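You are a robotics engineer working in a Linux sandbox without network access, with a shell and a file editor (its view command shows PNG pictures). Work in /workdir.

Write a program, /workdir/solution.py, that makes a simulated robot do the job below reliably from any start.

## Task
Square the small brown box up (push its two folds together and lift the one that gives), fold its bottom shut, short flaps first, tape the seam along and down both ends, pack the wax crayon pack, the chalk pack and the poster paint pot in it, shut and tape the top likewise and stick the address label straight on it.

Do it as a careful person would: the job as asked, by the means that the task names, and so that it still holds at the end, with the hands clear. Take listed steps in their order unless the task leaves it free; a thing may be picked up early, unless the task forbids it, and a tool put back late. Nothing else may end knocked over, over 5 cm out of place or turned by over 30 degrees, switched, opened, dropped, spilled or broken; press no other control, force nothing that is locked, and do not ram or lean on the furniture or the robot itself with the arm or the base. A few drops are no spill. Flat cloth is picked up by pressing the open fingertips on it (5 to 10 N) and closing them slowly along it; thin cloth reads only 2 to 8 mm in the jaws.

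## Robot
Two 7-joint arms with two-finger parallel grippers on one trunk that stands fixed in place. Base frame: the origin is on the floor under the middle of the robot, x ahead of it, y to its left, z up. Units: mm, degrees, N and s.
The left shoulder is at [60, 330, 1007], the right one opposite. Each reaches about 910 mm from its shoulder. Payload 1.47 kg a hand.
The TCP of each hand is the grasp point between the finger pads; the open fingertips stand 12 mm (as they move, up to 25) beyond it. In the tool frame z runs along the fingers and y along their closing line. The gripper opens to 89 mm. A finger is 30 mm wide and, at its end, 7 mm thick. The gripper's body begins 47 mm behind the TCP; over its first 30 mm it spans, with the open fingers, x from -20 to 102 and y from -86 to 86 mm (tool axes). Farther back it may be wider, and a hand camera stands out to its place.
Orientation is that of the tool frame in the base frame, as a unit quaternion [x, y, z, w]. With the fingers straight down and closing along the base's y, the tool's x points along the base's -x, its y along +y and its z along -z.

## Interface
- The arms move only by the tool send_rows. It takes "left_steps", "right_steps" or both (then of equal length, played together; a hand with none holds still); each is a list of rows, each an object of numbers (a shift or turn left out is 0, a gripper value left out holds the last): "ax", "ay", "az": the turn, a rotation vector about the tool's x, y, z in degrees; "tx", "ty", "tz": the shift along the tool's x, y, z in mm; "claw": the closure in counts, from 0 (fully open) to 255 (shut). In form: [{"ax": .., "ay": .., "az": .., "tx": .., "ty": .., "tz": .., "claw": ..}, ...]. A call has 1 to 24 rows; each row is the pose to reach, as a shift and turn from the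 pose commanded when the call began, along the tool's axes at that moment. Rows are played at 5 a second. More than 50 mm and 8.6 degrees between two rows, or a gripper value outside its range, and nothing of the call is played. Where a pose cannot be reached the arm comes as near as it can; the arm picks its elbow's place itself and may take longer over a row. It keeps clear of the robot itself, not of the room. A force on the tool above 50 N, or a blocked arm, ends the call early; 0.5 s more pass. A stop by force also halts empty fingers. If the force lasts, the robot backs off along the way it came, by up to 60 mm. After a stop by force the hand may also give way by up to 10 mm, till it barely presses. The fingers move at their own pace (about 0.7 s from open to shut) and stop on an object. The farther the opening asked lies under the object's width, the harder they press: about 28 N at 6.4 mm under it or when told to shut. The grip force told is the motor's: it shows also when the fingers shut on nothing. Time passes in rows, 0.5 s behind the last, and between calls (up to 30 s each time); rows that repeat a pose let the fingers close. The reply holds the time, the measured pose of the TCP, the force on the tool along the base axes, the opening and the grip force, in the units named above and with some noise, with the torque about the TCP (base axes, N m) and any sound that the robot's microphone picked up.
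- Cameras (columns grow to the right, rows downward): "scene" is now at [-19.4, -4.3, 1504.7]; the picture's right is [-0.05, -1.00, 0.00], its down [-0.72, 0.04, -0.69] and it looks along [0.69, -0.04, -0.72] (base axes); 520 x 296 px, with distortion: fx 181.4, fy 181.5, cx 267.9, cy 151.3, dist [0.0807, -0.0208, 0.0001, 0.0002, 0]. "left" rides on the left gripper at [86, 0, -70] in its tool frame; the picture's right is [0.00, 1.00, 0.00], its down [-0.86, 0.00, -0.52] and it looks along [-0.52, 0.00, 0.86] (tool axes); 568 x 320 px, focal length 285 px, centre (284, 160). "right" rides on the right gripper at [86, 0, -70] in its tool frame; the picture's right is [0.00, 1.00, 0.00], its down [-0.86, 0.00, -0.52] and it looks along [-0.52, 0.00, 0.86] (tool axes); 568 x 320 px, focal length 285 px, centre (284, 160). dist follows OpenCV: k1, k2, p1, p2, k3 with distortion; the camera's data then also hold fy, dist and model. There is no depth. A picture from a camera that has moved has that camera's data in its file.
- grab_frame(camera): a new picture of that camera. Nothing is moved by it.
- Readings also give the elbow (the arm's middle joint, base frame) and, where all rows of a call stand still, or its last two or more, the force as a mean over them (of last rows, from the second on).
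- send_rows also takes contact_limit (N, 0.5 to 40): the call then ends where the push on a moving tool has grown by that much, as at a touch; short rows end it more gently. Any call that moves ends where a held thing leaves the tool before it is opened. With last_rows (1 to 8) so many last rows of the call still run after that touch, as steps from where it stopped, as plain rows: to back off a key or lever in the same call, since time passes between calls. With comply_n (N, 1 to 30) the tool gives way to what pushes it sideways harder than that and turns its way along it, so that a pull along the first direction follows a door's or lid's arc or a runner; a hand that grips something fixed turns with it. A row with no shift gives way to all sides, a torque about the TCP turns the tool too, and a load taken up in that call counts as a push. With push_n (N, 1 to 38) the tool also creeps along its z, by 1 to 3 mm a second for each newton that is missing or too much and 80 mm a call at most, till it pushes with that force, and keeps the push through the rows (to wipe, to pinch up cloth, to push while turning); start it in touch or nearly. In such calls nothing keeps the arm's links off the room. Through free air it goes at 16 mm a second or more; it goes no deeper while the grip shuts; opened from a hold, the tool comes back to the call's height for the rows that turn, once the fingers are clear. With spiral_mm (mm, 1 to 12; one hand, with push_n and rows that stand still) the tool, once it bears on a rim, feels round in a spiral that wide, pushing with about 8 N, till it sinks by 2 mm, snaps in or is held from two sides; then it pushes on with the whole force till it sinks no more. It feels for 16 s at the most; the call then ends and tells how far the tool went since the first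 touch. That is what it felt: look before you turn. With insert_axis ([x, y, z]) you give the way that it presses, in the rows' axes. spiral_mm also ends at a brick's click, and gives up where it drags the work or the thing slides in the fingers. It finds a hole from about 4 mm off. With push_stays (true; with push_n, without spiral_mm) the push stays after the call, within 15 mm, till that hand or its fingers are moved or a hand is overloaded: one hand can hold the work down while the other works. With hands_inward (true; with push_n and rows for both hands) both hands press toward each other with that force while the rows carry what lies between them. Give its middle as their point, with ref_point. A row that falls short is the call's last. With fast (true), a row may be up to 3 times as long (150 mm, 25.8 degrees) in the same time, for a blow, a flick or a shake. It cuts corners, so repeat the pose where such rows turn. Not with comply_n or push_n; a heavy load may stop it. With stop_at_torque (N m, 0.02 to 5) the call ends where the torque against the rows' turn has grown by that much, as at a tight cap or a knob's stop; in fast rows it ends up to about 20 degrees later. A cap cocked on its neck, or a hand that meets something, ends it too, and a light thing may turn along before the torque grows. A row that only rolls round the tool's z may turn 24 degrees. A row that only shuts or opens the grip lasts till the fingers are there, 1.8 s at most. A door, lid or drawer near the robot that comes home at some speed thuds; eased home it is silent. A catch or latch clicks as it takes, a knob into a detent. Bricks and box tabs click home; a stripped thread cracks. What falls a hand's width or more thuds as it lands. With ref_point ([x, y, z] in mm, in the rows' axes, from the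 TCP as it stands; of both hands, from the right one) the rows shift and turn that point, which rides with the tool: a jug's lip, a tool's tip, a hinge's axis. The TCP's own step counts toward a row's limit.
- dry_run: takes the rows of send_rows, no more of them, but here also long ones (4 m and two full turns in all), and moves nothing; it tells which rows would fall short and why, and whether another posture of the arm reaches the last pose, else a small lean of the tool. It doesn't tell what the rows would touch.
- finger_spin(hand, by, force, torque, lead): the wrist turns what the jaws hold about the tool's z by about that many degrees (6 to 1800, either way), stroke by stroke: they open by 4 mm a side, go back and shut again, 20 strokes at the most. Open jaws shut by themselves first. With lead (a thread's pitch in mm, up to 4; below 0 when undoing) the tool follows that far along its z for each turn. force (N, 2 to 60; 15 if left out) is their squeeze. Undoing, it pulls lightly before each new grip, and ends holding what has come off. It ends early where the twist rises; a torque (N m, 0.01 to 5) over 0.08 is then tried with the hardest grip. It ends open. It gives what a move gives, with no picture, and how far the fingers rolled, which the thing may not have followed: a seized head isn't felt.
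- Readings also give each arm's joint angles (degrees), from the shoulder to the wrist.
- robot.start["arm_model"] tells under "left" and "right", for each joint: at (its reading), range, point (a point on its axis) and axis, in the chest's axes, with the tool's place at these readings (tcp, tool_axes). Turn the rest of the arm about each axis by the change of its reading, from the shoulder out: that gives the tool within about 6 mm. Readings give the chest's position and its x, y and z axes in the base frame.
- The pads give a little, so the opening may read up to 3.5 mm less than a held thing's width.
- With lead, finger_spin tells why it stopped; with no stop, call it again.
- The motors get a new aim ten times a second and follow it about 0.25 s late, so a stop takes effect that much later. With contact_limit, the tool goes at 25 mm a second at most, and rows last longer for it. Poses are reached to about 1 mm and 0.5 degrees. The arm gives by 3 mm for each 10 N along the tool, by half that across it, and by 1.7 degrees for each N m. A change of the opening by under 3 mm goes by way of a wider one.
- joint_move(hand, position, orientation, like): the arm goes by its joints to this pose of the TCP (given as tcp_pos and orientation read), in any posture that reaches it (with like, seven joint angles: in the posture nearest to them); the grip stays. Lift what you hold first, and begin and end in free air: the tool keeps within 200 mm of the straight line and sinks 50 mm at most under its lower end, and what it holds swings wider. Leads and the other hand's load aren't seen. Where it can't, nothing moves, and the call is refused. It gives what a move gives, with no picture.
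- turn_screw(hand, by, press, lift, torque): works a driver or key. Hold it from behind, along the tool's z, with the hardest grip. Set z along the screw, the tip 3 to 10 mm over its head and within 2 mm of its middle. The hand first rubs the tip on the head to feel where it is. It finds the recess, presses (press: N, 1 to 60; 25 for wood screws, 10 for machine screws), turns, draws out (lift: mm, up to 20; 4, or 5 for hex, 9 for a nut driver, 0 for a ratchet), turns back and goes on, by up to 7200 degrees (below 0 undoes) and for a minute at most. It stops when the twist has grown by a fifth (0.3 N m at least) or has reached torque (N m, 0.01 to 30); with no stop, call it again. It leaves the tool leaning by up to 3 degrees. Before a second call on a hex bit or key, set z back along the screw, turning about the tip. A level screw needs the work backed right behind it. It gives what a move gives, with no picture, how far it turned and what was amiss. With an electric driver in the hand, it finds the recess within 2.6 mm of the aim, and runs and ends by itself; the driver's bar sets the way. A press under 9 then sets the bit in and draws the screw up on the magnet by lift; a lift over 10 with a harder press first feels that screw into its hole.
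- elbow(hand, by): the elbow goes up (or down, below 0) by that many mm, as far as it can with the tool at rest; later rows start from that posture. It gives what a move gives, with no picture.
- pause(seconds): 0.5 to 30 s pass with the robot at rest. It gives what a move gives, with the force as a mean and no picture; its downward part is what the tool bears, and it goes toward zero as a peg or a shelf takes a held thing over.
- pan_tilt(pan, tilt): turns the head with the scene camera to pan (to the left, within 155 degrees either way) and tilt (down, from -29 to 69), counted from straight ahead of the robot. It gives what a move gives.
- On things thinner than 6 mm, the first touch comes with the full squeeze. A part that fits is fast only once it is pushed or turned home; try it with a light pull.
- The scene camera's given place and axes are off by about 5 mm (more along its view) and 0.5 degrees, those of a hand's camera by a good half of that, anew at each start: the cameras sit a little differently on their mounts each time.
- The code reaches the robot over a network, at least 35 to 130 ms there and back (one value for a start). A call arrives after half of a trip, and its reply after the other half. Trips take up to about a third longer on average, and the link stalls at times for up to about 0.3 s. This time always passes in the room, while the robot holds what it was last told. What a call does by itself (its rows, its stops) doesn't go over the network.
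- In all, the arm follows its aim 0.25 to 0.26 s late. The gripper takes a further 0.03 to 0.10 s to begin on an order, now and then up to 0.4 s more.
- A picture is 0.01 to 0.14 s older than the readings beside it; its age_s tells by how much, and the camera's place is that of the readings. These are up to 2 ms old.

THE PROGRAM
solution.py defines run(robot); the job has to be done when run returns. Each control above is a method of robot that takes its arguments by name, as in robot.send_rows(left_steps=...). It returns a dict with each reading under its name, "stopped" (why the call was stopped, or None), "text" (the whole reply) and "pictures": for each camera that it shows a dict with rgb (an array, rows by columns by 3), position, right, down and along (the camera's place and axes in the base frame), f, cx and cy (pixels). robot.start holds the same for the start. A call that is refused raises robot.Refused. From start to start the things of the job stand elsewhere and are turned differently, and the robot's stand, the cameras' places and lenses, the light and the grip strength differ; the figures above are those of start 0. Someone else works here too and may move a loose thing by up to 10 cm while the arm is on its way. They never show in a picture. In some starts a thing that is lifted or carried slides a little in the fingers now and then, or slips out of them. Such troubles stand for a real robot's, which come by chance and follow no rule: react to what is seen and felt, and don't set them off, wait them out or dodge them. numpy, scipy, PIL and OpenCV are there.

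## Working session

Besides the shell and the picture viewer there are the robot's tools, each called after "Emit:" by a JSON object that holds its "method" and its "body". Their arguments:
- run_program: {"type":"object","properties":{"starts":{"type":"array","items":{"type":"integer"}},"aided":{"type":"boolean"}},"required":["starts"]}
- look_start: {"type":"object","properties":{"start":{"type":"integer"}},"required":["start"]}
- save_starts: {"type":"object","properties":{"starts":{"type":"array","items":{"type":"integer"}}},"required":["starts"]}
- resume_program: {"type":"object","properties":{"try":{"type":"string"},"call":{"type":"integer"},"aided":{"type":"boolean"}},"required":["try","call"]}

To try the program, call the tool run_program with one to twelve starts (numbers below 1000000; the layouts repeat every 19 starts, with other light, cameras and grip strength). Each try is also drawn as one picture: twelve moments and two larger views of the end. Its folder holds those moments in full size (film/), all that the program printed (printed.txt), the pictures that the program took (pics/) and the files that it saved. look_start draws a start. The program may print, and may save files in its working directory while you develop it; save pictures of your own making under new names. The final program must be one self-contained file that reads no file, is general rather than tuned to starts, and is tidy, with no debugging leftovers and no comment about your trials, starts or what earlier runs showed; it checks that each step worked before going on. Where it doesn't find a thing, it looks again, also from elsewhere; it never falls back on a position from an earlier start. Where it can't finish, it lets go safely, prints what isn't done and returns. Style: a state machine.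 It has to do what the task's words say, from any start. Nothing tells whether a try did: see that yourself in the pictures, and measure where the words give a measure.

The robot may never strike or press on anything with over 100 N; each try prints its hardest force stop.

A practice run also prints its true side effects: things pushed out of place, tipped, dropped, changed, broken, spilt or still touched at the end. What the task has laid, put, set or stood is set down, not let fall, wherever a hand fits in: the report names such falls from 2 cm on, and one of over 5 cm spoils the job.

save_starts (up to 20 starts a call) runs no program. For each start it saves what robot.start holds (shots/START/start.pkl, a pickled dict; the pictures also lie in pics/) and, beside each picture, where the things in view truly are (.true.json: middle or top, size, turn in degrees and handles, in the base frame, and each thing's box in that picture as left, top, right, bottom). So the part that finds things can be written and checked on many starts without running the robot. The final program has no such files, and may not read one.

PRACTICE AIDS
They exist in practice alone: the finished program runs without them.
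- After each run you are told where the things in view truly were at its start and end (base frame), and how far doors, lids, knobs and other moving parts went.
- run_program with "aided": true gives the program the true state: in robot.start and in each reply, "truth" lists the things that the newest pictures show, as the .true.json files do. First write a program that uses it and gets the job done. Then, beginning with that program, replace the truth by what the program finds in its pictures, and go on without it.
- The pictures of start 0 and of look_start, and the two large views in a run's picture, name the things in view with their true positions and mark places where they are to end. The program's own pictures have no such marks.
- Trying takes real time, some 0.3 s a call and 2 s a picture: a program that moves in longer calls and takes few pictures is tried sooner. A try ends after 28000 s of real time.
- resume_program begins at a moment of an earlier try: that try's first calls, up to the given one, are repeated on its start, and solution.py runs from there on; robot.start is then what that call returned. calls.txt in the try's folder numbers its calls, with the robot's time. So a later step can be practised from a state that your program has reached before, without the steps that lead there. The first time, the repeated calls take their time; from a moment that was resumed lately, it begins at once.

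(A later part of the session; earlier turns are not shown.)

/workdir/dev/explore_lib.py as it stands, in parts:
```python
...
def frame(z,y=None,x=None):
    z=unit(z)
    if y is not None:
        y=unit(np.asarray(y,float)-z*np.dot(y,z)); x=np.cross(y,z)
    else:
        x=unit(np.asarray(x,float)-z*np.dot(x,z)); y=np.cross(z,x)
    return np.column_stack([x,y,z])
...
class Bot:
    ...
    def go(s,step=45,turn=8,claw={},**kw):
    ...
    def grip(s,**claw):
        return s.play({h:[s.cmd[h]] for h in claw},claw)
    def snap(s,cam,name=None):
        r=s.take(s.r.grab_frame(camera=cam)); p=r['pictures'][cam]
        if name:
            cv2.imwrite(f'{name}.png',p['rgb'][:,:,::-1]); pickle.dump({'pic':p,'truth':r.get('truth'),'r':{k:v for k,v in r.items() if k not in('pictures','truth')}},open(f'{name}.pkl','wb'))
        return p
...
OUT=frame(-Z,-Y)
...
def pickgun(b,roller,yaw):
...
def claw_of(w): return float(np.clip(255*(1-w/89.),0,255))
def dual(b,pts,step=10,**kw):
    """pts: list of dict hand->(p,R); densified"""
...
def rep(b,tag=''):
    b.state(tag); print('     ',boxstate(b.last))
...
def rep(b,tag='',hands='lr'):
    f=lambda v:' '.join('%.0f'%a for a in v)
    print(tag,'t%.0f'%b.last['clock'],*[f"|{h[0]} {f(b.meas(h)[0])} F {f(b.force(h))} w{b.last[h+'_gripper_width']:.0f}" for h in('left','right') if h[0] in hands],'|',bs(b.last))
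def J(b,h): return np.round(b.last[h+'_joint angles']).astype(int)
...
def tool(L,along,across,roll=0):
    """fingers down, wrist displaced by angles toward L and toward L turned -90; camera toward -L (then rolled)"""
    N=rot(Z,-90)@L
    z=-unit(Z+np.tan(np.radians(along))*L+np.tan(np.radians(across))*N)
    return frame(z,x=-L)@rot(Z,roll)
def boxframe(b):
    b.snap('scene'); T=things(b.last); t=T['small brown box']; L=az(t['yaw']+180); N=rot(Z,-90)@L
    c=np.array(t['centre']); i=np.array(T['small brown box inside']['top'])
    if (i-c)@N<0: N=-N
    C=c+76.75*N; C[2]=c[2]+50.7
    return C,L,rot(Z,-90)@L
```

Emit:
{"method": "resume_program", "body": {"try": "runs/018_start16", "call": 85, "aided": true}}

```text
start 16: the program ran to its end; ended at 209 s after 36 calls; force stops 0; side effects: parcel gun is still touched; picture: runs/019_start16/film.png
truly, at the start (base frame, mm): small brown box middle [673.0, -185.0, 734.0], turned -90.0 degrees; wax crayon pack middle [598.0, 2.0, 741.0], turned -87.0 degrees; small brown box inside top [628.0, -185.0, 810.0], turned -90.0 degrees; chalk pack middle [593.0, 90.0, 748.0], turned -94.0 degrees; poster paint pot middle [687.0, 173.0, 758.0], turned -54.0 degrees; address label middle [803.0, 40.0, 805.0], turned -90.0 degrees; small brown box front bottom flap middle [584.0, -185.0, 734.0], turned to 0.0 degrees (shut 90.0, open 0.0); small brown box left bottom flap middle [588.0, -150.0, 740.0], turned to 0.0 degrees (shut 90.0, open 0.0); small brown box back bottom flap middle [584.0, -335.0, 743.0], turned to 0.0 degrees (shut 90.0, open 0.0); small brown box left wall middle [673.0, -150.0, 740.0], turned to 2.0 degrees (shut 90.0, open 0.0); label feeder middle [804.0, 40.0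, 767.0], turned -90.0 degrees; small brown box back wall middle [673.0, -335.0, 743.0], turned to 178.0 degrees (shut 90.0, open 0.0)
truly, at the end (base frame, mm): small brown box middle [612.0, -322.0, 858.0], turned -1.0 degrees; wax crayon pack middle [598.0, 2.0, 741.0], turned -87.0 degrees; small brown box inside top [614.0, -245.0, 903.0], turned -1.0 degrees; chalk pack middle [593.0, 90.0, 748.0], turned -94.0 degrees; poster paint pot middle [687.0, 173.0, 758.0], turned -54.0 degrees; address label middle [803.0, 40.0, 805.0], turned -90.0 degrees; red tape gun middle [697.0, -366.0, 976.0], turned 10.0 degrees; small brown box front bottom flap middle [612.0, -322.0, 947.0], turned to -0.2 degrees (shut 90.0, open 0.0); small brown box right bottom flap middle [692.0, -246.0, 917.0], turned to 72.8 degrees (shut 90.0, open 0.0); small brown box back bottom flap middle [622.0, -169.0, 947.0], turned to 1.0 degrees (shut 90.0, open 0.0); small brown box right wall middle [729.0, -248.0, 858.0], turned to 87.6 degrees (shut 90.0, open 0.0); small brown box left bottom flap middle [542.0, -245.0, 915.0], turned to 75.0 degrees (shut 90.0, open 0.0); small brown box front top flap middle [612.0, -322.0, 770.0], turned to -0.3 degrees (shut 90.0, open 0.0); small brown box left wall middle [505.0, -243.0, 858.0], turned to 87.6 degrees (shut 90.0, open 0.0); small brown box back wall middle [622.0, -169.0, 858.0], turned to 92.4 degrees (shut 90.0, open 0.0); small brown box right top flap middle [729.0, -248.0, 774.0], turned to 0.0 degrees (shut 90.0, open 0.0)
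truly, parts that move: small brown box front bottom flap turns from 90 (shut) to 0 (open) degrees: 0 at the start, -1.5 to 7.4 on the way, -0.2 at the end; small brown box left bottom flap turns from 90 (shut) to 0 (open) degrees: 0 at the start, 0 to 99.5 on the way, 75 at the end; small brown box back bottom flap turns from 90 (shut) to 0 (open) degrees: 0 at the start, -1.5 to 7.1 on the way, 1 at the end; small brown box left wall turns from 90 (shut) to 0 (open) degrees: 2 at the start, 2 to 89.5 on the way, 87.6 at the end; small brown box back wall turns from 90 (shut) to 0 (open) degrees: 178 at the start, 90.5 to 178 on the way, 92.4 at the end; small brown box right bottom flap turns from 90 (shut) to 0 (open) degrees: 58.5 at the start, 58.5 to 141.5 on the way, 72.8 at the end; small brown box right wall turns from 90 (shut) to 0 (open) degrees: 87.1 at the start, 87.1 to 89.5 on the way, 87.6 at the end; small brown box right top flap turns from 90 (shut) to 0 (open) degrees: 0 at the start, 0 to 0 on the way, 0 at the end
 rw=87
[-18  20  31  85 -10  78 134]
hold t158 |l 430 48 1079 F -1 -0 -1 w0 |r 621 -266 910 F 0 1 2 w89 | box[599, -302, 858] y-31 t90 lb=98 rb=98 rw=87
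pre t162 |l 656 -112 988 F -0 -0 0 w0 |r 620 -266 910 F -1 0 1 w89 | box[599, -302, 858] y-31 t90 lb=99 rb=98 rw=87
10 t164 |l 644 -133 993 F 1 2 1 w0 |r 620 -267 910 F -1 -1 2 w89 | box[598, -303, 858] y-31 t90 bb=5 lb=99 rb=98 rw=87
30 t166 |l 633 -150 984 F 0 2 0 w0 |r 620 -267 910 F 0 -1 1 w89 | box[595, -321, 858] y-27 t90 bb=6 ft=3 lb=99 rb=98 rw=87
60 t168 |l 621 -172 970 F 1 4 3 w0 |r 620 -267 910 F -2 -2 4 w89 | box[593, -342, 858] y-22 t90 bb=7 fb=3 ft=5 lb=100 rb=98 rw=87
80 t169 |l 620 -174 952 F 3 3 3 w0 |r 620 -267 910 F -1 -2 2 w89 | box[592, -347, 858] y-21 t90 bb=7 fb=5 ft=6 lb=99 rb=98 rw=87
96 t170 |l 620 -173 938 F 2 5 4 w0 |r 620 -268 910 F -2 -2 3 w89 | box[591, -348, 858] y-21 t90 bb=4 fb=6 ft=7 lb=99 rb=97 rw=87
rup t172 |l 618 -176 936 F 0 0 -0 w0 |r 616 -274 1017 F -1 0 0 w89 | box[590, -354, 858] y-20 t90 lb=80 rb=82 rw=88
pre t177 |l 618 -176 936 F 0 -0 -0 w0 |r 580 -334 986 F 1 2 1 w0 | box[590, -356, 858] y-20 t90 ft=2 lb=76 rb=80 rw=88
30 t180 |l 618 -176 936 F 0 2 0 w0 |r 604 -296 982 F -0 -3 3 w0 | box[593, -352, 858] y-20 t90 fb=4 lb=75 rb=73 rw=88
60 t182 |l 622 -171 936 F -0 2 -0 w0 |r 616 -284 981 F -1 -1 4 w0 | box[601, -349, 858] y-20 t90 bb=2 bt=2 fb=7 lb=75 rb=73 rw=89
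80 t183 |l 622 -170 936 F 1 0 0 w0 |r 618 -280 979 F 0 -1 0 w0 | box[601, -349, 858] y-19 t90 lb=75 rb=73 rw=90
96 t185 |l 622 -170 936 F 1 1 1 w0 |r 622 -274 964 F 0 1 -0 w0 | box[601, -349, 858] y-19 t90 lb=75 rb=73 rw=90
back t189 |l 646 -130 1001 F -0 -0 -0 w0 |r 594 -311 996 F 1 0 1 w0 | box[597, -363, 858] y-15 t90 lb=75 rb=73 rw=88
off t191 |l 588 -69 1081 F -0 -0 1 w0 |r 575 -350 1055 F 1 0 -0 w0 | box[597, -363, 858] y-15 t90 lb=75 rb=73 rw=88
down t=200.9 | l [ 588.3  -69.7 1081.1] F[ 1.2  0.4 -0.6] w0.0 g22.7 | r [ 672.3 -573.1  759.4] F[0.9 0.8 0.2] w40.2 g0.1
 t=204.9 | l [ 588.4  -69.7 1081.1] F[0.1 0.9 1. ] w0.0 g22.9 | r [ 672.3 -573.1  828.3] F[ 0.2 -0.6 -4.1] w21.9 g28.2
   gun [([707.0, -550.0, 833.0], 10.0, 15, [[618.0, -582.0, 828.0]])] T [-0.13, 0.26, -0.03] []
 t=208.7 | l [ 588.4  -69.8 1081.1] F[0.6 1.1 0.4] w0.0 g22.6 | r [ 659.7 -377.9  959.5] F[-0.1  0.5 -3.6] w21.9 g28.0
   gun [([697.0, -365.0, 975.0], 10.0, 70, [[605.0, -387.0, 959.0]])] T [-0.08, 0.26, 0.0] []
 t209 |l 588 -70 1081 F 1 1 0 w0 |r 660 -378 960 F -0 0 -4 w22 | box[612, -322, 858] y-1 t90 lb=75 rb=73 rw=88
```

```bash
cd /workdir; sed -n 85,94p runs/019_start16/calls.txt | tr '\n' ';'; cat >> dev/explore_lib.py <<'E'
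def rollpose(C,L,S,phi,back=0,dip=20,r=50,inset=14):
    """pinch of the long flap on side S (unit, from the seam outward) at its end L"""
    t=np.radians(phi); up=Z*np.cos(t)-S*np.sin(t); d=np.radians(dip)
    z=-L*np.cos(d)-up*np.sin(d)
    return C+76.75*S+r*up+(110-inset)*L-back*z, frame(z,x=up)
E
cat > dev/e15.py <<'E'
def run(robot):
    b=Bot(robot); C,L,N=boxframe(b); print(C,L); rep(b)
    b.go(left=rollpose(C,L,N,0,70),claw={'left':claw_of(45)}); print(J(b,'left'))
    b.go(left=rollpose(C,L,N,0),step=25); b.snap('left','l0'); b.grip(left=255); rep(b,'pinch')
    for phi in(15,30,50,70,85):
        dual(b,[dict(left=rollpose(C,L,N,phi))],step=8); rep(b,phi); print('  T',b.last['left_torque'])
    print(J(b,'left')); b.snap('scene'); b.snap('left','l1')
    p,R=b.cmd['right']; b.go(right=(p+[0,0,110]-10*N,R),step=20); rep(b,'rup')
    b.go(right=(np.array([560,-500,1020.]),OUT))
    dual(b,[dict(left=rollpose(C,L,N,phi)) for phi in(70,55,45)],step=10); rep(b,'back')
    b.grip(left=claw_of(35)); b.go(left=rollpose(C,L,N,45,70),step=25); rep(b,'off')
    C,L,N=boxframe(b)
    b.go(left=rollpose(C,L,-N,0,70),claw={'left':claw_of(45)}); print(J(b,'left'))
    b.go(left=rollpose(C,L,-N,0),step=25); b.grip(left=255); rep(b,'pinch')
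    for phi in(15,30,50,70,85):
        dual(b,[dict(left=rollpose(C,L,-N,phi))],step=8); rep(b,phi)
    print(J(b,'left'))
    dual(b,[dict(left=rollpose(C,L,-N,phi)) for phi in(70,55,45)],step=10); rep(b,'back')
    b.grip(left=claw_of(35)); b.go(left=rollpose(C,L,-N,45,70),step=25); rep(b,'off')
    b.go(left=(np.array([450,-50,1080.]),tool(L,35,0))); b.snap('left','l2'); rep(b)
    b.grip(right=140)
    pickgun(b,[854,-575.3,759],10)
    b.snap('scene'); rep(b)
E
cat dev/explore_lib.py dev/e15.py > solution.py
```

```text
85 148.8 s send_rows;86 149.0 s grab_frame;87 150.0 s send_rows;88 153.0 s send_rows;89 158.5 s send_rows;90 158.6 s grab_frame;91 161.5 s send_rows;92 162.5 s send_rows;93 164.2 s send_rows;94 165.7 s send_rows;
```

```bash
cd /workdir && ls && ls dev runs && cat dev/explore_lib.py
```

```text
all_scene.png
dev
m.png
m2.png
pics
runs
shots
solution.py
start0
dev:
e1.py
e10.py
e11.py
e12.py
e13.py
e14.py
e15.py
e2.py
e3.py
e4.py
e5.py
e6.py
e7.py
e8.py
e9.py
explore_lib.py
g.py
hand.py
kin.py
mont.py
tab.py
vis.py

runs:
002_start1
003_start16
004_start16
005_start16
006_start16
007_start16
008_start16
009_start16
010_start0
010_start1
010_start10
010_start11
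010_start2
010_start3
010_start4
010_start5
010_start6
010_start7
010_start8
010_start9
011_start16
012_start12
012_start13
012_start14
012_start15
012_start17
012_start18
013_start16
014_start16
015_start16
016_start16
017_start16
018_start16
019_start16
import numpy as np, cv2, pickle, time
from scipy.spatial.transform import Rotation as Rot, Slerp
np.set_printoptions(precision=1, suppress=True, linewidth=160)
def unit(v):
    v=np.asarray(v,float); return v/np.linalg.norm(v)
def rot(axis,deg): return Rot.from_rotvec(unit(axis)*np.radians(deg)).as_matrix()
X,Y,Z=np.eye(3)
def frame(z,y=None,x=None):
    z=unit(z)
    if y is not None:
        y=unit(np.asarray(y,float)-z*np.dot(y,z)); x=np.cross(y,z)
    else:
        x=unit(np.asarray(x,float)-z*np.dot(x,z)); y=np.cross(z,x)
    return np.column_stack([x,y,z])
DOWN=frame(-Z,Y)
class Bot:
    def __init__(s,robot):
        s.r=robot; s.last=robot.start; s.cmd={}
        for h in('left','right'): s.cmd[h]=s.meas(h)
        s.n=0
    def meas(s,h):
        return np.array(s.last[h+'_tcp_pos'],float),Rot.from_quat(s.last[h+'_orientation']).as_matrix()
    def force(s,h): return np.array(s.last[h+'_contact_force'])
    def take(s,r):
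        s.last={**s.last,**r}; return r
    def rows(s,h,poses,claw=None):
        p0,R0=s.cmd[h]; out=[]
        for i,(p,R) in enumerate(poses):
            t=R0.T@(p-p0); a=Rot.from_matrix(R0.T@R).as_rotvec(degrees=True)
            d=dict(tx=t[0],ty=t[1],tz=t[2],ax=a[0],ay=a[1],az=a[2])
            d={k:float(v) for k,v in d.items()}
            if claw is not None: d['claw']=claw
            out.append(d)
        return out
    def play(s,paths,claw={},**kw):
        n=len(next(iter(paths.values())))
        for i in range(0,n,24):
            a={h+'_steps':s.rows(h,P[i:i+24],claw.get(h)) for h,P in paths.items()}
            r=s.take(s.r.send_rows(**a,**kw))
            for h,P in paths.items():
                s.cmd[h]=P[i:i+24][-1]
                if r['stopped'] or np.linalg.norm(s.meas(h)[0]-s.cmd[h][0])>12 or 'push_n' in kw or 'comply_n' in kw: s.cmd[h]=s.meas(h)
                if np.linalg.norm(s.meas(h)[0]-P[i:i+24][-1][0])>25 and not r['stopped']: print('SHORT',h,[l for l in r['text'].split('\n') if 'row' in l]); return r
            if r['stopped']:
                print('STOP',r['stopped'][:75]) if 'as much as' not in r['stopped'] else 0; return r
        return r
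    def go(s,step=45,turn=8,claw={},**kw):
        goals={h:kw.pop(h) for h in('left','right') if h in kw}
        n=1
        for h,(p,R) in goals.items():
            p0,R0=s.cmd[h]
            n=max(n,int(np.ceil(np.linalg.norm(p-p0)/step)),int(np.ceil(Rot.from_matrix(R0.T@R).magnitude()*57.3/turn)))
        paths={}
        for h,(p,R) in goals.items():
            p0,R0=s.cmd[h]; rv=Rot.from_matrix(R0.T@R).as_rotvec()
            paths[h]=[(p0+(np.asarray(p,float)-p0)*k/n,R0@Rot.from_rotvec(rv*k/n).as_matrix()) for k in range(1,n+1)]
        return s.play(paths,claw,**kw)
    def grip(s,**claw):
        return s.play({h:[s.cmd[h]] for h in claw},claw)
    def snap(s,cam,name=None):
        r=s.take(s.r.grab_frame(camera=cam)); p=r['pictures'][cam]
        if name:
            cv2.imwrite(f'{name}.png',p['rgb'][:,:,::-1]); pickle.dump({'pic':p,'truth':r.get('truth'),'r':{k:v for k,v in r.items() if k not in('pictures','truth')}},open(f'{name}.pkl','wb'))
        return p
    def state(s,tag=''):
        print(tag,'t=%.1f'%s.last['clock'],*[f"| {h[0]} {s.meas(h)[0]} F{s.force(h)} w{s.last[h+'_gripper_width']} g{s.last[h+'_gripper_force']}" for h in('left','right')])
CAM=np.array([86.,0,-70]); CAMR=np.column_stack([[0,1,0],[-.856,0,-.517],[-.517,0,.856]])
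def cam_pose(eye,target,right):
    a=unit(np.asarray(target,float)-eye); r=unit(np.asarray(right,float)-a*np.dot(right,a)); C=np.column_stack([r,np.cross(a,r),a])
    R=Rot.from_matrix(C@CAMR.T).as_matrix()
    return np.asarray(eye,float)-R@CAM,R
def things(r):
    t=r.get('truth'); 
    if isinstance(t,dict): t=t.get('things',t)
    return {a['name']:a for a in t}
def jmove(b,h,p,R,like=None):
    kw={} if like is None else {'like':[float(a) for a in like]}
    r=b.take(b.r.joint_move(hand=h,position=[float(a) for a in p],orientation=[float(a) for a in Rot.from_matrix(R).as_quat()],**kw))
    b.cmd[h]=b.meas(h); return r
OUT=frame(-Z,-Y)
def lean(az,tilt,roll=0):
    """fingers down, leaned by tilt toward azimuth az, camera outward, then rolled"""
    return rot(Z,az)@rot(Y,-tilt)@OUT@rot(Z,roll)
def boxstate(r):
    T=things(r); o=[]
    for n,t in T.items():
        if n=='small brown box': o.append(f"box{t['centre']} yaw{t['yaw']} tilt{t['tilt']}")
        elif 'now' in t: o.append(''.join(w[0] for w in n.split()[3:]).replace('f','F',1) if 0 else ' '.join(w[:2] for w in n.split()[3:])+'=%.0f'%t['now'])
    return '; '.join(o)
def tip(p,R,d=25): return (np.asarray(p,float)-R[:,2]*d,R)
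def gunstate(r):
    T=things(r)
    return [ {k:v for k,v in t.items() if k not in('box','foot_top_z')} for n,t in T.items() if 'tape' in n]
def wrench(b,h):
    r=b.take(b.r.pause(seconds=1)); print('   F',b.force(h),'T',r[h+'_torque'],'w',r[h+'_gripper_width'],r[h+'_gripper_force'])
def smooth(b,h,p,R,step=20,turn=5,**kw):
    p0,R0=b.cmd[h]; rv=Rot.from_matrix(R0.T@R).as_rotvec(); p=np.asarray(p,float)
    n=max(2,int(np.ceil(1.57*max(np.linalg.norm(p-p0)/step,np.linalg.norm(rv)*57.3/turn))))
    s=(1-np.cos(np.pi*np.arange(1,n+1)/n))/2
    return b.play({h:[(p0+(p-p0)*k,R0@Rot.from_rotvec(rv*k).as_matrix()) for k in s]},**kw)
GU=-178
def gp(c,az,th):
    zt=rot(Z,az)@X; w=-zt; u0=-Z; v0=np.cross(w,u0)
    t=np.radians(th); u=u0*np.cos(t)+v0*np.sin(t); v=np.cross(w,u)
    return np.asarray(c,float)+(GU*u+33*v), np.column_stack([u,-v,-w])
def gs(b):
    print('   gun',[(t['centre'],t['yaw'],t['tilt'],t.get('handles')) for t in gunstate(b.last)],'T',b.last['right_torque'], [l for l in b.last['text'].split('\n') if 'sound' in l or 'hear' in l])
def pickgun(b,roller,yaw):
    Rg=rot(Z,yaw)@OUT
    u,v=rot(Z,yaw)@X,rot(Z,yaw)@Y
    g=np.array(roller)+GU*u+33*v
    jmove(b,'right',g+[0,0,150],Rg,[0,0,0,90,0,90,0])
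    b.grip(right=140)
    b.go(right=(g+[0,0,1],Rg),step=20); b.state('down')
    b.grip(right=255)
    smooth(b,'right',g+[0,0,70],rot(u,15)@Rg,10,3); b.state(); b.snap('right','a1'); gs(b)
    smooth(b,'right',[660,-380,960],rot(u,70)@Rg,25,6); b.state(); gs(b)
def claw_of(w): return float(np.clip(255*(1-w/89.),0,255))
def dual(b,pts,step=10,**kw):
    """pts: list of dict hand->(p,R); densified"""
    paths={h:[] for h in pts[0]}; cur={h:b.cmd[h] for h in paths}
    for g in pts:
        n=1
        for h,(p,R) in g.items():
            n=max(n,int(np.ceil(np.linalg.norm(p-cur[h][0])/step)),int(np.ceil(Rot.from_matrix(cur[h][1].T@R).magnitude()*57.3/6)))
        for h,(p,R) in g.items():
            p0,R0=cur[h]; rv=Rot.from_matrix(R0.T@R).as_rotvec()
            paths[h]+=[(p0+(p-p0)*k/n,R0@Rot.from_rotvec(rv*k/n).as_matrix()) for k in range(1,n+1)]
            cur[h]=(np.asarray(p,float),R)
    return b.play(paths,**kw)
def rep(b,tag=''):
    b.state(tag); print('     ',boxstate(b.last))
def bs(r):
    T=things(r); o=[]
    t=T.get('small brown box')
    if t: o.append(f"box{[round(a) for a in t['centre']]} y{t['yaw']:.0f} t{t['tilt']}")
    for n,t in sorted(T.items()):
        if 'now' in t and ('flap' in n and abs(t['now'])>1.5 or n.endswith('right wall') or (n.endswith('left wall') and 'small brown box right wall' not in T)): o.append(''.join(w[0] for w in n.split()[3:5])+'=%.0f'%t['now'])
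    return ' '.join(o)
def rep(b,tag='',hands='lr'):
    f=lambda v:' '.join('%.0f'%a for a in v)
    print(tag,'t%.0f'%b.last['clock'],*[f"|{h[0]} {f(b.meas(h)[0])} F {f(b.force(h))} w{b.last[h+'_gripper_width']:.0f}" for h in('left','right') if h[0] in hands],'|',bs(b.last))
def J(b,h): return np.round(b.last[h+'_joint angles']).astype(int)
def bendpose(A,th,s=140,roll=None,pre=0):
    t=np.radians(th); d=np.array([s+150*np.cos(t),150*np.sin(t)+1.75])
    full=np.degrees(np.arctan2(*d)); r=full if roll is None else roll
    M=rot(X,-r); return np.asarray(A,float)+M@np.array([0,-d[0],d[1]])-[0,0,pre], M@np.column_stack([-Y,-Z,X])
def touchpose(R,pt,n,w=13):
    """TCP such that the fingertip corner furthest along n lies at pt (side offset kept central)"""
    k=R.T@n; c=np.array([15*np.tanh(k[0]*12),w/2*np.tanh(k[1]*12),26.])
    return np.asarray(pt,float)-R@c,R
def flappose(R,hinge,d,phi,r,w=13):
    t=np.radians(phi); along=d*np.sin(t)+Z*np.cos(t); n=d*np.cos(t)-Z*np.sin(t)
    return touchpose(R,hinge+r*along-1.75*n,n,w)
def az(a): return rot(Z,a)@X
def tool(L,along,across,roll=0):
    """fingers down, wrist displaced by angles toward L and toward L turned -90; camera toward -L (then rolled)"""
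    N=rot(Z,-90)@L
    z=-unit(Z+np.tan(np.radians(along))*L+np.tan(np.radians(across))*N)
    return frame(z,x=-L)@rot(Z,roll)
def boxframe(b):
    b.snap('scene'); T=things(b.last); t=T['small brown box']; L=az(t['yaw']+180); N=rot(Z,-90)@L
    c=np.array(t['centre']); i=np.array(T['small brown box inside']['top'])
    if (i-c)@N<0: N=-N
    C=c+76.75*N; C[2]=c[2]+50.7
    return C,L,rot(Z,-90)@L
def rollpose(C,L,S,phi,back=0,dip=20,r=50,inset=14):
    """pinch of the long flap on side S (unit, from the seam outward) at its end L"""
    t=np.radians(phi); up=Z*np.cos(t)-S*np.sin(t); d=np.radians(dip)
    z=-L*np.cos(d)-up*np.sin(d)
    return C+76.75*S+r*up+(110-inset)*L-back*z, frame(z,x=up)
```

```bash
cd /workdir && for f in e9 e10 e11 e12 e13 e14 e15; do echo "#### $f"; cat dev/$f.py; done
```

```text
#### e9
def run(robot):
    b=Bot(robot)
    RL=rot(Y,-28)@rot(X,-10)@OUT; RR=rot(X,-9)@rot(Z,-90)@OUT
    jmove(b,'left',[550,50,980],RL,[0,0,0,90,0,90,0])
    jmove(b,'right',[600,-460,980],RR,[0,0,0,90,0,90,0])
    b.grip(left=255,right=255)
    b.snap('scene')
    Q=lambda p:(np.asarray(p,float)-RR@np.array([-15,0,26.]),RR)
    b.go(left=tip([678,-58,780],RL),right=Q([665,-458,780])); rep(b)
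    b.go(left=tip([678,-58,720],RL),contact_limit=3); rep(b,'ltouch')
    b.go(right=Q([665,-458,720]),contact_limit=3); rep(b,'rtouch')
    pl=b.cmd['left'][0]+[0,0,.5]; pr=b.cmd['right'][0]+[0,0,1.5]
    b.go(left=(pl+[0,-12,0],RL),right=(pr,RR)); rep(b,'lin')
    pl=b.cmd['left'][0]
    b.go(right=(pr+[0,40,0],RR),contact_limit=3); rep(b,'rin'); p0=b.cmd['right'][0]
    b.go(right=(p0+[0,26,0],RR),step=8); rep(b,'comp'); b.snap('right','r0')
    for a,m in [(2,30),(4,32),(8,32),(12,30)]:
        t=np.radians(a)
        dual(b,[dict(right=(p0+[0,150*(1-np.cos(t))+m,150*np.sin(t)],RR))]); rep(b,a)
    if things(b.last)['small brown box right wall']['now']<4: return
    for a,m in [(20,18),(30,14),(45,11),(60,11),(75,11),(90,11)]:
        t=np.radians(a)
        dual(b,[dict(right=(p0+[0,150*(1-np.cos(t))+m,150*np.sin(t)-3],RR))]); rep(b,a)
        if a in(30,75): b.snap('scene'); b.snap('right','r%d'%a)
    for a,m in [(75,0),(60,-10),(45,-20),(35,-30)]:
        t=np.radians(a)
        dual(b,[dict(right=(p0+[0,150*(1-np.cos(t))+m,150*np.sin(t)+5],RR))]); rep(b,a)
    b.go(right=(b.cmd['right'][0]+[0,-20,100],RR),left=(pl+[-20,20,150],RL),step=20); rep(b)
    b.snap('scene'); rep(b)
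#### e10
def run(robot):
    b=Bot(robot)
    b.go(left=(np.array([450,250,1050.]),b.cmd['left'][1]))
    A=np.array([582,-84+2,735.5])
    p,R=bendpose(A,49.2,roll=0)
    b.go(right=(np.array([560,-400,1000.]),b.cmd['right'][1]))
    jmove(b,'right',p+[-110,0,60],R,[0,0,0,60,0,0,90]); print(J(b,'right'))
    b.grip(right=claw_of(55))
    b.go(right=(p+[-110,0,0],R)); print(J(b,'right')); b.snap('right','p0'); b.snap('scene')
    b.go(right=(p,R),step=25); rep(b,'in','r'); print(J(b,'right'))
    b.grip(right=255); rep(b,'pinch','r')
    A2=np.array([582,-200,736.5])
    dual(b,[dict(right=bendpose(A+(A2-A)*k+[0,0,2],49.2,roll=64.3*k)) for k in np.linspace(0,1,9)[1:]],step=25); rep(b,'rolled','r'); print(J(b,'right'))
    for a in[60,75,90,105,120,135,150]:
        dual(b,[dict(right=bendpose(A2,a,pre=2))],step=12); rep(b,a,'r'); print('   T',b.last['right_torque'])
    b.snap('scene'); b.snap('right','p1')
    for a in[135,120,105,90,75,60]:
        dual(b,[dict(right=bendpose(A2,a,pre=1))],step=12); rep(b,a,'r')
#### e11
def run(robot):
    b=Bot(robot); b.snap('scene')
    A2=np.array([582,-200,736.5])
    b.take(robot.pause(seconds=20)); rep(b,'held','r')
    dual(b,[dict(right=bendpose(A2,a,pre=1)) for a in(120,105,90,75,60)],step=15); rep(b,'back','r')
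    b.take(robot.pause(seconds=5)); rep(b,'wait','r')
    R0=np.column_stack([-Y,-Z,X])
    goal=np.array([640,-230,0])+rot(Z,60)@np.array([77,-30,0])+[0,0,732+253-36]
    pts=[]
    p0=b.cmd['right'][0]
    for k in np.linspace(0,1,10)[1:]:
        R=rot(Z,60*k)@rot(Y,90*k)@rot(X,-58*(1-k))@R0
        pts.append(dict(right=(p0+(goal-p0)*k+[0,0,20*k+60*np.sin(np.pi*k)],R)))
    dual(b,pts,step=20); rep(b,'up','r'); print(J(b,'right'))
    b.go(right=(goal-[0,0,10],b.cmd['right'][1]),contact_limit=3); rep(b,'down','r')
    b.grip(right=claw_of(40)); rep(b,'open','r')
    b.go(right=(b.cmd['right'][0]+[0,0,120],b.cmd['right'][1])); b.snap('scene'); b.snap('right','s0'); rep(b,'off','r')
    for n,t in things(b.last).items():
        if 'box' in n: print(n[15:],{k:v for k,v in t.items() if k in('centre','pivot','axis','now')})
#### e12
def run(robot):
    b=Bot(robot); b.snap('scene')
    HA=np.array([729,-282,905.]); HB=np.array([536,-169,905.]); d=az(-33)
    RL=lean(-33,25); RR=rot(Z,-33)@rot(Y,-22)@OUT
    b.grip(right=255,left=255)
    pa=flappose(RR,HA,-d,-12,60); pb=flappose(RL,HB,d,-12,60)
    b.go(right=(np.array([660,-260,1060.]),RR)); rep(b,'r'); print(J(b,'right'))
    b.go(right=(pa[0]+[0,0,45],RR),left=(pb[0]+[-60,60,80],RL)); rep(b,'pre')
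    b.go(right=pa,left=pb); rep(b,'pre'); b.snap('scene'); b.snap('left','l0'); b.snap('right','r0')
    for phi,r in[(10,60),(30,58),(60,55),(90,52),(110,50),(128,50)]:
        dual(b,[dict(right=flappose(RR,HA,-d,phi,r),left=flappose(RL,HB,d,phi,r))],step=8,contact_limit=20); rep(b,phi)
    b.snap('scene'); b.snap('left','l1'); b.snap('right','r1')
    for phi,r in[(110,50),(90,52),(60,55),(30,58)]:
        dual(b,[dict(right=flappose(RR,HA,-d,phi,r),left=flappose(RL,HB,d,phi,r))],step=8); rep(b,phi)
    b.go(right=(b.cmd['right'][0]+[-30,0,60],RR),left=(b.cmd['left'][0]+[-60,60,80],RL)); b.snap('scene'); b.snap('left','l2'); rep(b,'off')
#### e13
C=np.array([633,-227,909.]); L=az(148); N=az(58)
RL=tool(L,30,35); RR=tool(L,0,-35)
def run(robot):
    b=Bot(robot); b.snap('scene')
    b.go(left=(np.array([430,50,1080.]),RL))
    HA=np.array([728,-286,905.]); R1=rot(Z,-32)@rot(Y,-10)@OUT
    b.go(right=flappose(R1,HA,L,40,58)); rep(b,'r')
    for phi,r in[(62,55),(90,52),(120,48),(146,48)]:
        dual(b,[dict(right=flappose(R1,HA,L,phi,r))],step=12); rep(b,phi,'r')
    dual(b,[dict(right=flappose(R1,HA,L,phi,r)) for phi,r in[(120,48),(90,50),(60,70)]],step=15); rep(b,'back','r')
    b.go(right=(b.cmd['right'][0]+[-30,-20,80],R1))
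    HL=C+76.75*N; HR=C-76.75*N
    pl=flappose(RL,HL,-N,-14,62); pr=flappose(RR,HR,N,-14,62)
    b.go(right=(pr[0]+[0,0,60],RR)); b.go(left=(pl[0]+[0,0,60],RL),right=pr); b.go(left=pl); rep(b,'pre'); print(J(b,'left'),J(b,'right'))
    for phi,r in[(10,62),(30,60),(60,57),(80,55),(93,55)]:
        dual(b,[dict(right=flappose(RR,HR,N,phi,r),left=flappose(RL,HL,-N,phi,r))],step=8); rep(b,phi)
    b.snap('scene'); b.snap('left','l1')
    dual(b,[dict(right=flappose(RR,HR,N,phi,r),left=flappose(RL,HL,-N,phi,r)) for phi,r in[(60,57),(30,60),(10,70)]],step=12); rep(b,'back')
    b.go(right=(b.cmd['right'][0]+[-20,-40,60],RR),left=(b.cmd['left'][0]+[-60,60,80],RL)); b.snap('scene'); rep(b,'off')
    b.go(right=(np.array([560,-500,1020.]),OUT))
    b.grip(right=140)
    pickgun(b,[854,-575.3,759],10)
    b.snap('scene'); rep(b)
#### e14
def run(robot):
    b=Bot(robot); C,L,N=boxframe(b); print(C,L); rep(b)
    RH=frame(-Z,x=-N); RL=tool(L,30,35); RR=tool(L,0,-35)
    hold=C-36*N+[0,0,13-4-10]
    b.go(right=(b.cmd['right'][0]*[1,1,0]+[0,0,1030],b.cmd['right'][1]))
    b.go(right=(hold+[0,0,120],RH),claw={'right':0}); print(J(b,'right'))
    b.go(right=(hold,RH),step=20,contact_limit=15); rep(b,'hold')
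    C,L,N=boxframe(b); HL=C+76.75*N+50*L; HR=C-76.75*N
    pl=flappose(RL,HL,-N,-14,62)
    b.go(left=(pl[0]+[0,0,60],RL)); b.go(left=pl); rep(b,'pre')
    for phi,r in[(10,62),(30,60),(60,55),(80,50),(96,48)]:
        dual(b,[dict(left=flappose(RL,HL,-N,phi,r))],step=8,contact_limit=20); rep(b,phi)
    b.snap('scene'); b.snap('left','l1')
    b.go(right=(hold+[0,0,110]-10*N,RH),step=20); rep(b,'rup')
    pr=flappose(RR,HR,N,-14,62)
    b.go(right=(pr[0]+[0,0,50],RR),claw={'right':255}); b.go(right=pr); rep(b,'pre')
    for phi,r in[(30,60),(60,55),(80,50),(96,48)]:
        dual(b,[dict(right=flappose(RR,HR,N,phi,r))],step=8,contact_limit=20); rep(b,phi)
    b.snap('scene'); b.snap('left','l2')
    dual(b,[dict(right=flappose(RR,HR,N,phi,r),left=flappose(RL,HL,-N,phi,r)) for phi,r in[(60,52),(30,60),(10,70)]],step=12); rep(b,'back')
    b.go(right=(b.cmd['right'][0]+[-20,-40,60],RR),left=(b.cmd['left'][0]+[-60,60,80],RL)); b.snap('scene'); rep(b,'off')
    b.go(right=(np.array([560,-500,1020.]),OUT))
    b.grip(right=140)
    pickgun(b,[854,-575.3,759],10)
    b.snap('scene'); rep(b)
#### e15
def run(robot):
    b=Bot(robot); C,L,N=boxframe(b); print(C,L); rep(b)
    b.go(left=rollpose(C,L,N,0,70),claw={'left':claw_of(45)}); print(J(b,'left'))
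    b.go(left=rollpose(C,L,N,0),step=25); b.snap('left','l0'); b.grip(left=255); rep(b,'pinch')
    for phi in(15,30,50,70,85):
        dual(b,[dict(left=rollpose(C,L,N,phi))],step=8); rep(b,phi); print('  T',b.last['left_torque'])
    print(J(b,'left')); b.snap('scene'); b.snap('left','l1')
    p,R=b.cmd['right']; b.go(right=(p+[0,0,110]-10*N,R),step=20); rep(b,'rup')
    b.go(right=(np.array([560,-500,1020.]),OUT))
    dual(b,[dict(left=rollpose(C,L,N,phi)) for phi in(70,55,45)],step=10); rep(b,'back')
    b.grip(left=claw_of(35)); b.go(left=rollpose(C,L,N,45,70),step=25); rep(b,'off')
    C,L,N=boxframe(b)
    b.go(left=rollpose(C,L,-N,0,70),claw={'left':claw_of(45)}); print(J(b,'left'))
    b.go(left=rollpose(C,L,-N,0),step=25); b.grip(left=255); rep(b,'pinch')
    for phi in(15,30,50,70,85):
        dual(b,[dict(left=rollpose(C,L,-N,phi))],step=8); rep(b,phi)
    print(J(b,'left'))
    dual(b,[dict(left=rollpose(C,L,-N,phi)) for phi in(70,55,45)],step=10); rep(b,'back')
    b.grip(left=claw_of(35)); b.go(left=rollpose(C,L,-N,45,70),step=25); rep(b,'off')
    b.go(left=(np.array([450,-50,1080.]),tool(L,35,0))); b.snap('left','l2'); rep(b)
    b.grip(right=140)
    pickgun(b,[854,-575.3,759],10)
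    b.snap('scene'); rep(b)
```

Emit:
{"method": "resume_program", "body": {"try": "runs/019_start16", "call": 89, "aided": true}}

```text
start 16: the program ran to its end; ended at 220 s after 40 calls; force stops 0; side effects: parcel gun is still touched; picture: runs/020_start16/film.png
truly, at the start (base frame, mm): small brown box middle [673.0, -185.0, 734.0], turned -90.0 degrees; wax crayon pack middle [598.0, 2.0, 741.0], turned -87.0 degrees; small brown box inside top [628.0, -185.0, 810.0], turned -90.0 degrees; chalk pack middle [593.0, 90.0, 748.0], turned -94.0 degrees; poster paint pot middle [687.0, 173.0, 758.0], turned -54.0 degrees; address label middle [803.0, 40.0, 805.0], turned -90.0 degrees; small brown box front bottom flap middle [584.0, -185.0, 734.0], turned to 0.0 degrees (shut 90.0, open 0.0); small brown box left bottom flap middle [588.0, -150.0, 740.0], turned to 0.0 degrees (shut 90.0, open 0.0); small brown box back bottom flap middle [584.0, -335.0, 743.0], turned to 0.0 degrees (shut 90.0, open 0.0); small brown box left wall middle [673.0, -150.0, 740.0], turned to 2.0 degrees (shut 90.0, open 0.0); label feeder middle [804.0, 40.0, 767.0], turned -90.0 degrees; small brown box back wall middle [673.0, -335.0, 743.0], turned to 178.0 degrees (shut 90.0, open 0.0)
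truly, at the end (base frame, mm): small brown box middle [532.0, -275.0, 858.0], turned -35.0 degrees; wax crayon pack middle [598.0, 2.0, 741.0], turned -87.0 degrees; small brown box inside top [576.0, -212.0, 903.0], turned -35.0 degrees; chalk pack middle [593.0, 90.0, 748.0], turned -94.0 degrees; poster paint pot middle [687.0, 173.0, 758.0], turned -54.0 degrees; address label middle [803.0, 40.0, 805.0], turned -90.0 degrees; red tape gun middle [695.0, -367.0, 976.0], turned 10.0 degrees; small brown box right bottom flap middle [638.0, -255.0, 907.0], turned to 86.7 degrees (shut 90.0, open 0.0); small brown box right wall middle [668.0, -277.0, 858.0], turned to 88.9 degrees (shut 90.0, open 0.0); small brown box front bottom flap middle [545.0, -256.0, 939.0], turned to 37.5 degrees (shut 90.0, open 0.0); small brown box right top flap middle [668.0, -277.0, 774.0], turned to 0.0 degrees (shut 90.0, open 0.0); small brown box back bottom flap middle [609.0, -168.0, 940.0], turned to 35.0 degrees (shut 90.0, open 0.0); small brown box left bottom flap middle [516.0, -171.0, 907.0], turned to 86.9 degrees (shut 90.0, open 0.0); small brown box left wall middle [485.0, -148.0, 858.0], turned to 88.9 degrees (shut 90.0, open 0.0); small brown box front top flap middle [532.0, -274.0, 770.0], turned to 1.0 degrees (shut 90.0, open 0.0); small brown box back wall middle [622.0, -151.0, 858.0], turned to 91.1 degrees (shut 90.0, open 0.0)
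truly, parts that move: small brown box front bottom flap turns from 90 (shut) to 0 (open) degrees: 0 at the start, -1.4 to 74.6 on the way, 37.5 at the end; small brown box left bottom flap turns from 90 (shut) to 0 (open) degrees: 0 at the start, 0 to 100.3 on the way, 86.9 at the end; small brown box back bottom flap turns from 90 (shut) to 0 (open) degrees: 0 at the start, -1.4 to 74 on the way, 35 at the end; small brown box left wall turns from 90 (shut) to 0 (open) degrees: 2 at the start, 2 to 89.6 on the way, 88.9 at the end; small brown box back wall turns from 90 (shut) to 0 (open) degrees: 178 at the start, 90.4 to 178 on the way, 91.1 at the end; small brown box right bottom flap turns from 90 (shut) to 0 (open) degrees: 73.1 at the start, 73.1 to 98.7 on the way, 86.7 at the end; small brown box right wall turns from 90 (shut) to 0 (open) degrees: 87.4 at the start, 87.4 to 89.6 on the way, 88.9 at the end; small brown box front top flap turns from 90 (shut) to 0 (open) degrees: 0.8 at the start, -6.4 to 3 on the way, 1 at the end
 rw=87
  T [-0.2, 0.07, 0.02]
85 t172 |l 570 -164 929 F -1 -0 17 w5 |r 620 -267 912 F -0 -0 5 w89 | box[600, -300, 858] y-31 t87 bb=74 ft=-6 lb=100 rb=99 rw=87
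  T [-1.43, 1.76, 0.1]
[111  96 -86 110   0 -10  15]
rup t175 |l 568 -165 929 F -3 1 16 w6 |r 616 -274 1018 F 0 0 0 w89 | box[597, -303, 859] y-32 t87 bb=74 ft=-5 lb=100 rb=98 rw=87
back t181 |l 577 -153 941 F -0 -1 11 w4 |r 561 -501 1017 F -0 -0 1 w89 | box[598, -302, 860] y-32 t90 bb=50 bt=2 lb=85 rb=89 rw=88
off t185 |l 512 -132 945 F -0 0 -0 w35 |r 561 -501 1017 F -1 0 1 w89 | box[591, -286, 858] y-18 t90 bb=41 lb=84 rb=88 rw=88
[128  69 -79 112  27   4  48]
pinch t190 |l 502 -257 959 F -0 -0 0 w4 |r 561 -501 1017 F 1 0 -0 w89 | box[591, -286, 858] y-18 t90 bb=41 lb=83 rb=88 rw=88
15 t191 |l 505 -245 958 F 1 -1 1 w4 |r 561 -501 1017 F -0 0 -0 w89 | box[591, -287, 860] y-18 t90 bb=37 fb=14 lb=84 rb=87 rw=89
30 t192 |l 508 -234 953 F 0 -0 3 w4 |r 561 -501 1017 F -1 -0 0 w89 | box[591, -286, 860] y-18 t90 bb=35 fb=29 lb=85 rb=86 rw=90
50 t194 |l 511 -222 943 F -1 0 2 w4 |r 561 -501 1017 F -1 1 0 w89 | box[588, -287, 860] y-18 t90 bb=35 fb=49 lb=87 rb=86 rw=89
70 t195 |l 514 -213 928 F 2 -1 2 w4 |r 561 -501 1017 F -1 0 0 w89 | box[589, -286, 860] y-17 t90 bb=35 fb=69 lb=89 rb=88 rw=89
85 t196 |l 515 -210 930 F -6 4 26 w4 |r 561 -501 1017 F -0 1 -1 w89 | box[590, -287, 871] y-17 t95 bb=35 bt=-9 fb=75 lb=95 rb=88 rw=89
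[ 81  55 -30 108  26 -57  95]
back t198 |l 510 -223 940 F -2 2 13 w4 |r 561 -501 1017 F -0 1 1 w89 | box[587, -290, 859] y-18 t90 bb=35 fb=52 ft=3 lb=88 rb=87 rw=89
off t202 |l 455 -182 943 F -0 -0 0 w35 |r 561 -501 1017 F 0 0 -0 w89 | box[532, -275, 858] y-35 t90 bb=35 fb=38 lb=87 rb=87 rw=89
 t204 |l 448 -52 1079 F 0 -1 1 w35 |r 561 -502 1017 F 0 1 -1 w89 | box[532, -275, 858] y-35 t90 bb=35 fb=38 lb=87 rb=87 rw=89
down t=211.8 | l [ 448.9  -52.  1079.5] F[0.2 0.  0. ] w34.8 g0.1 | r [ 674.  -574.   759.5] F[-0.4 -0.9  0.6] w40.3 g0.1
 t=215.8 | l [ 449.   -52.1 1079.5] F[ 0.1  0.2 -0.5] w34.8 g0.1 | r [ 673.7 -572.9  829.2] F[ 0.8 -0.1 -4.1] w21.8 g28.3
   gun [([706.0, -550.0, 833.0], 10.0, 15, [[617.0, -583.0, 828.0]])] T [-0.12, 0.25, 0.0] []
 t=219.6 | l [ 449.   -52.  1079.5] F[-0.5  0.   0.8] w34.8 g0.2 | r [ 660.8 -379.1  959.7] F[ 0.6 -0.3 -4.6] w21.8 g28.0
   gun [([695.0, -366.0, 976.0], 10.0, 70, [[604.0, -389.0, 960.0]])] T [-0.09, 0.25, -0.01] []
 t220 |l 449 -52 1080 F -0 0 1 w35 |r 661 -379 960 F 1 -0 -5 w22 | box[532, -275, 858] y-35 t90 bb=35 fb=38 lb=87 rb=87 rw=89
```

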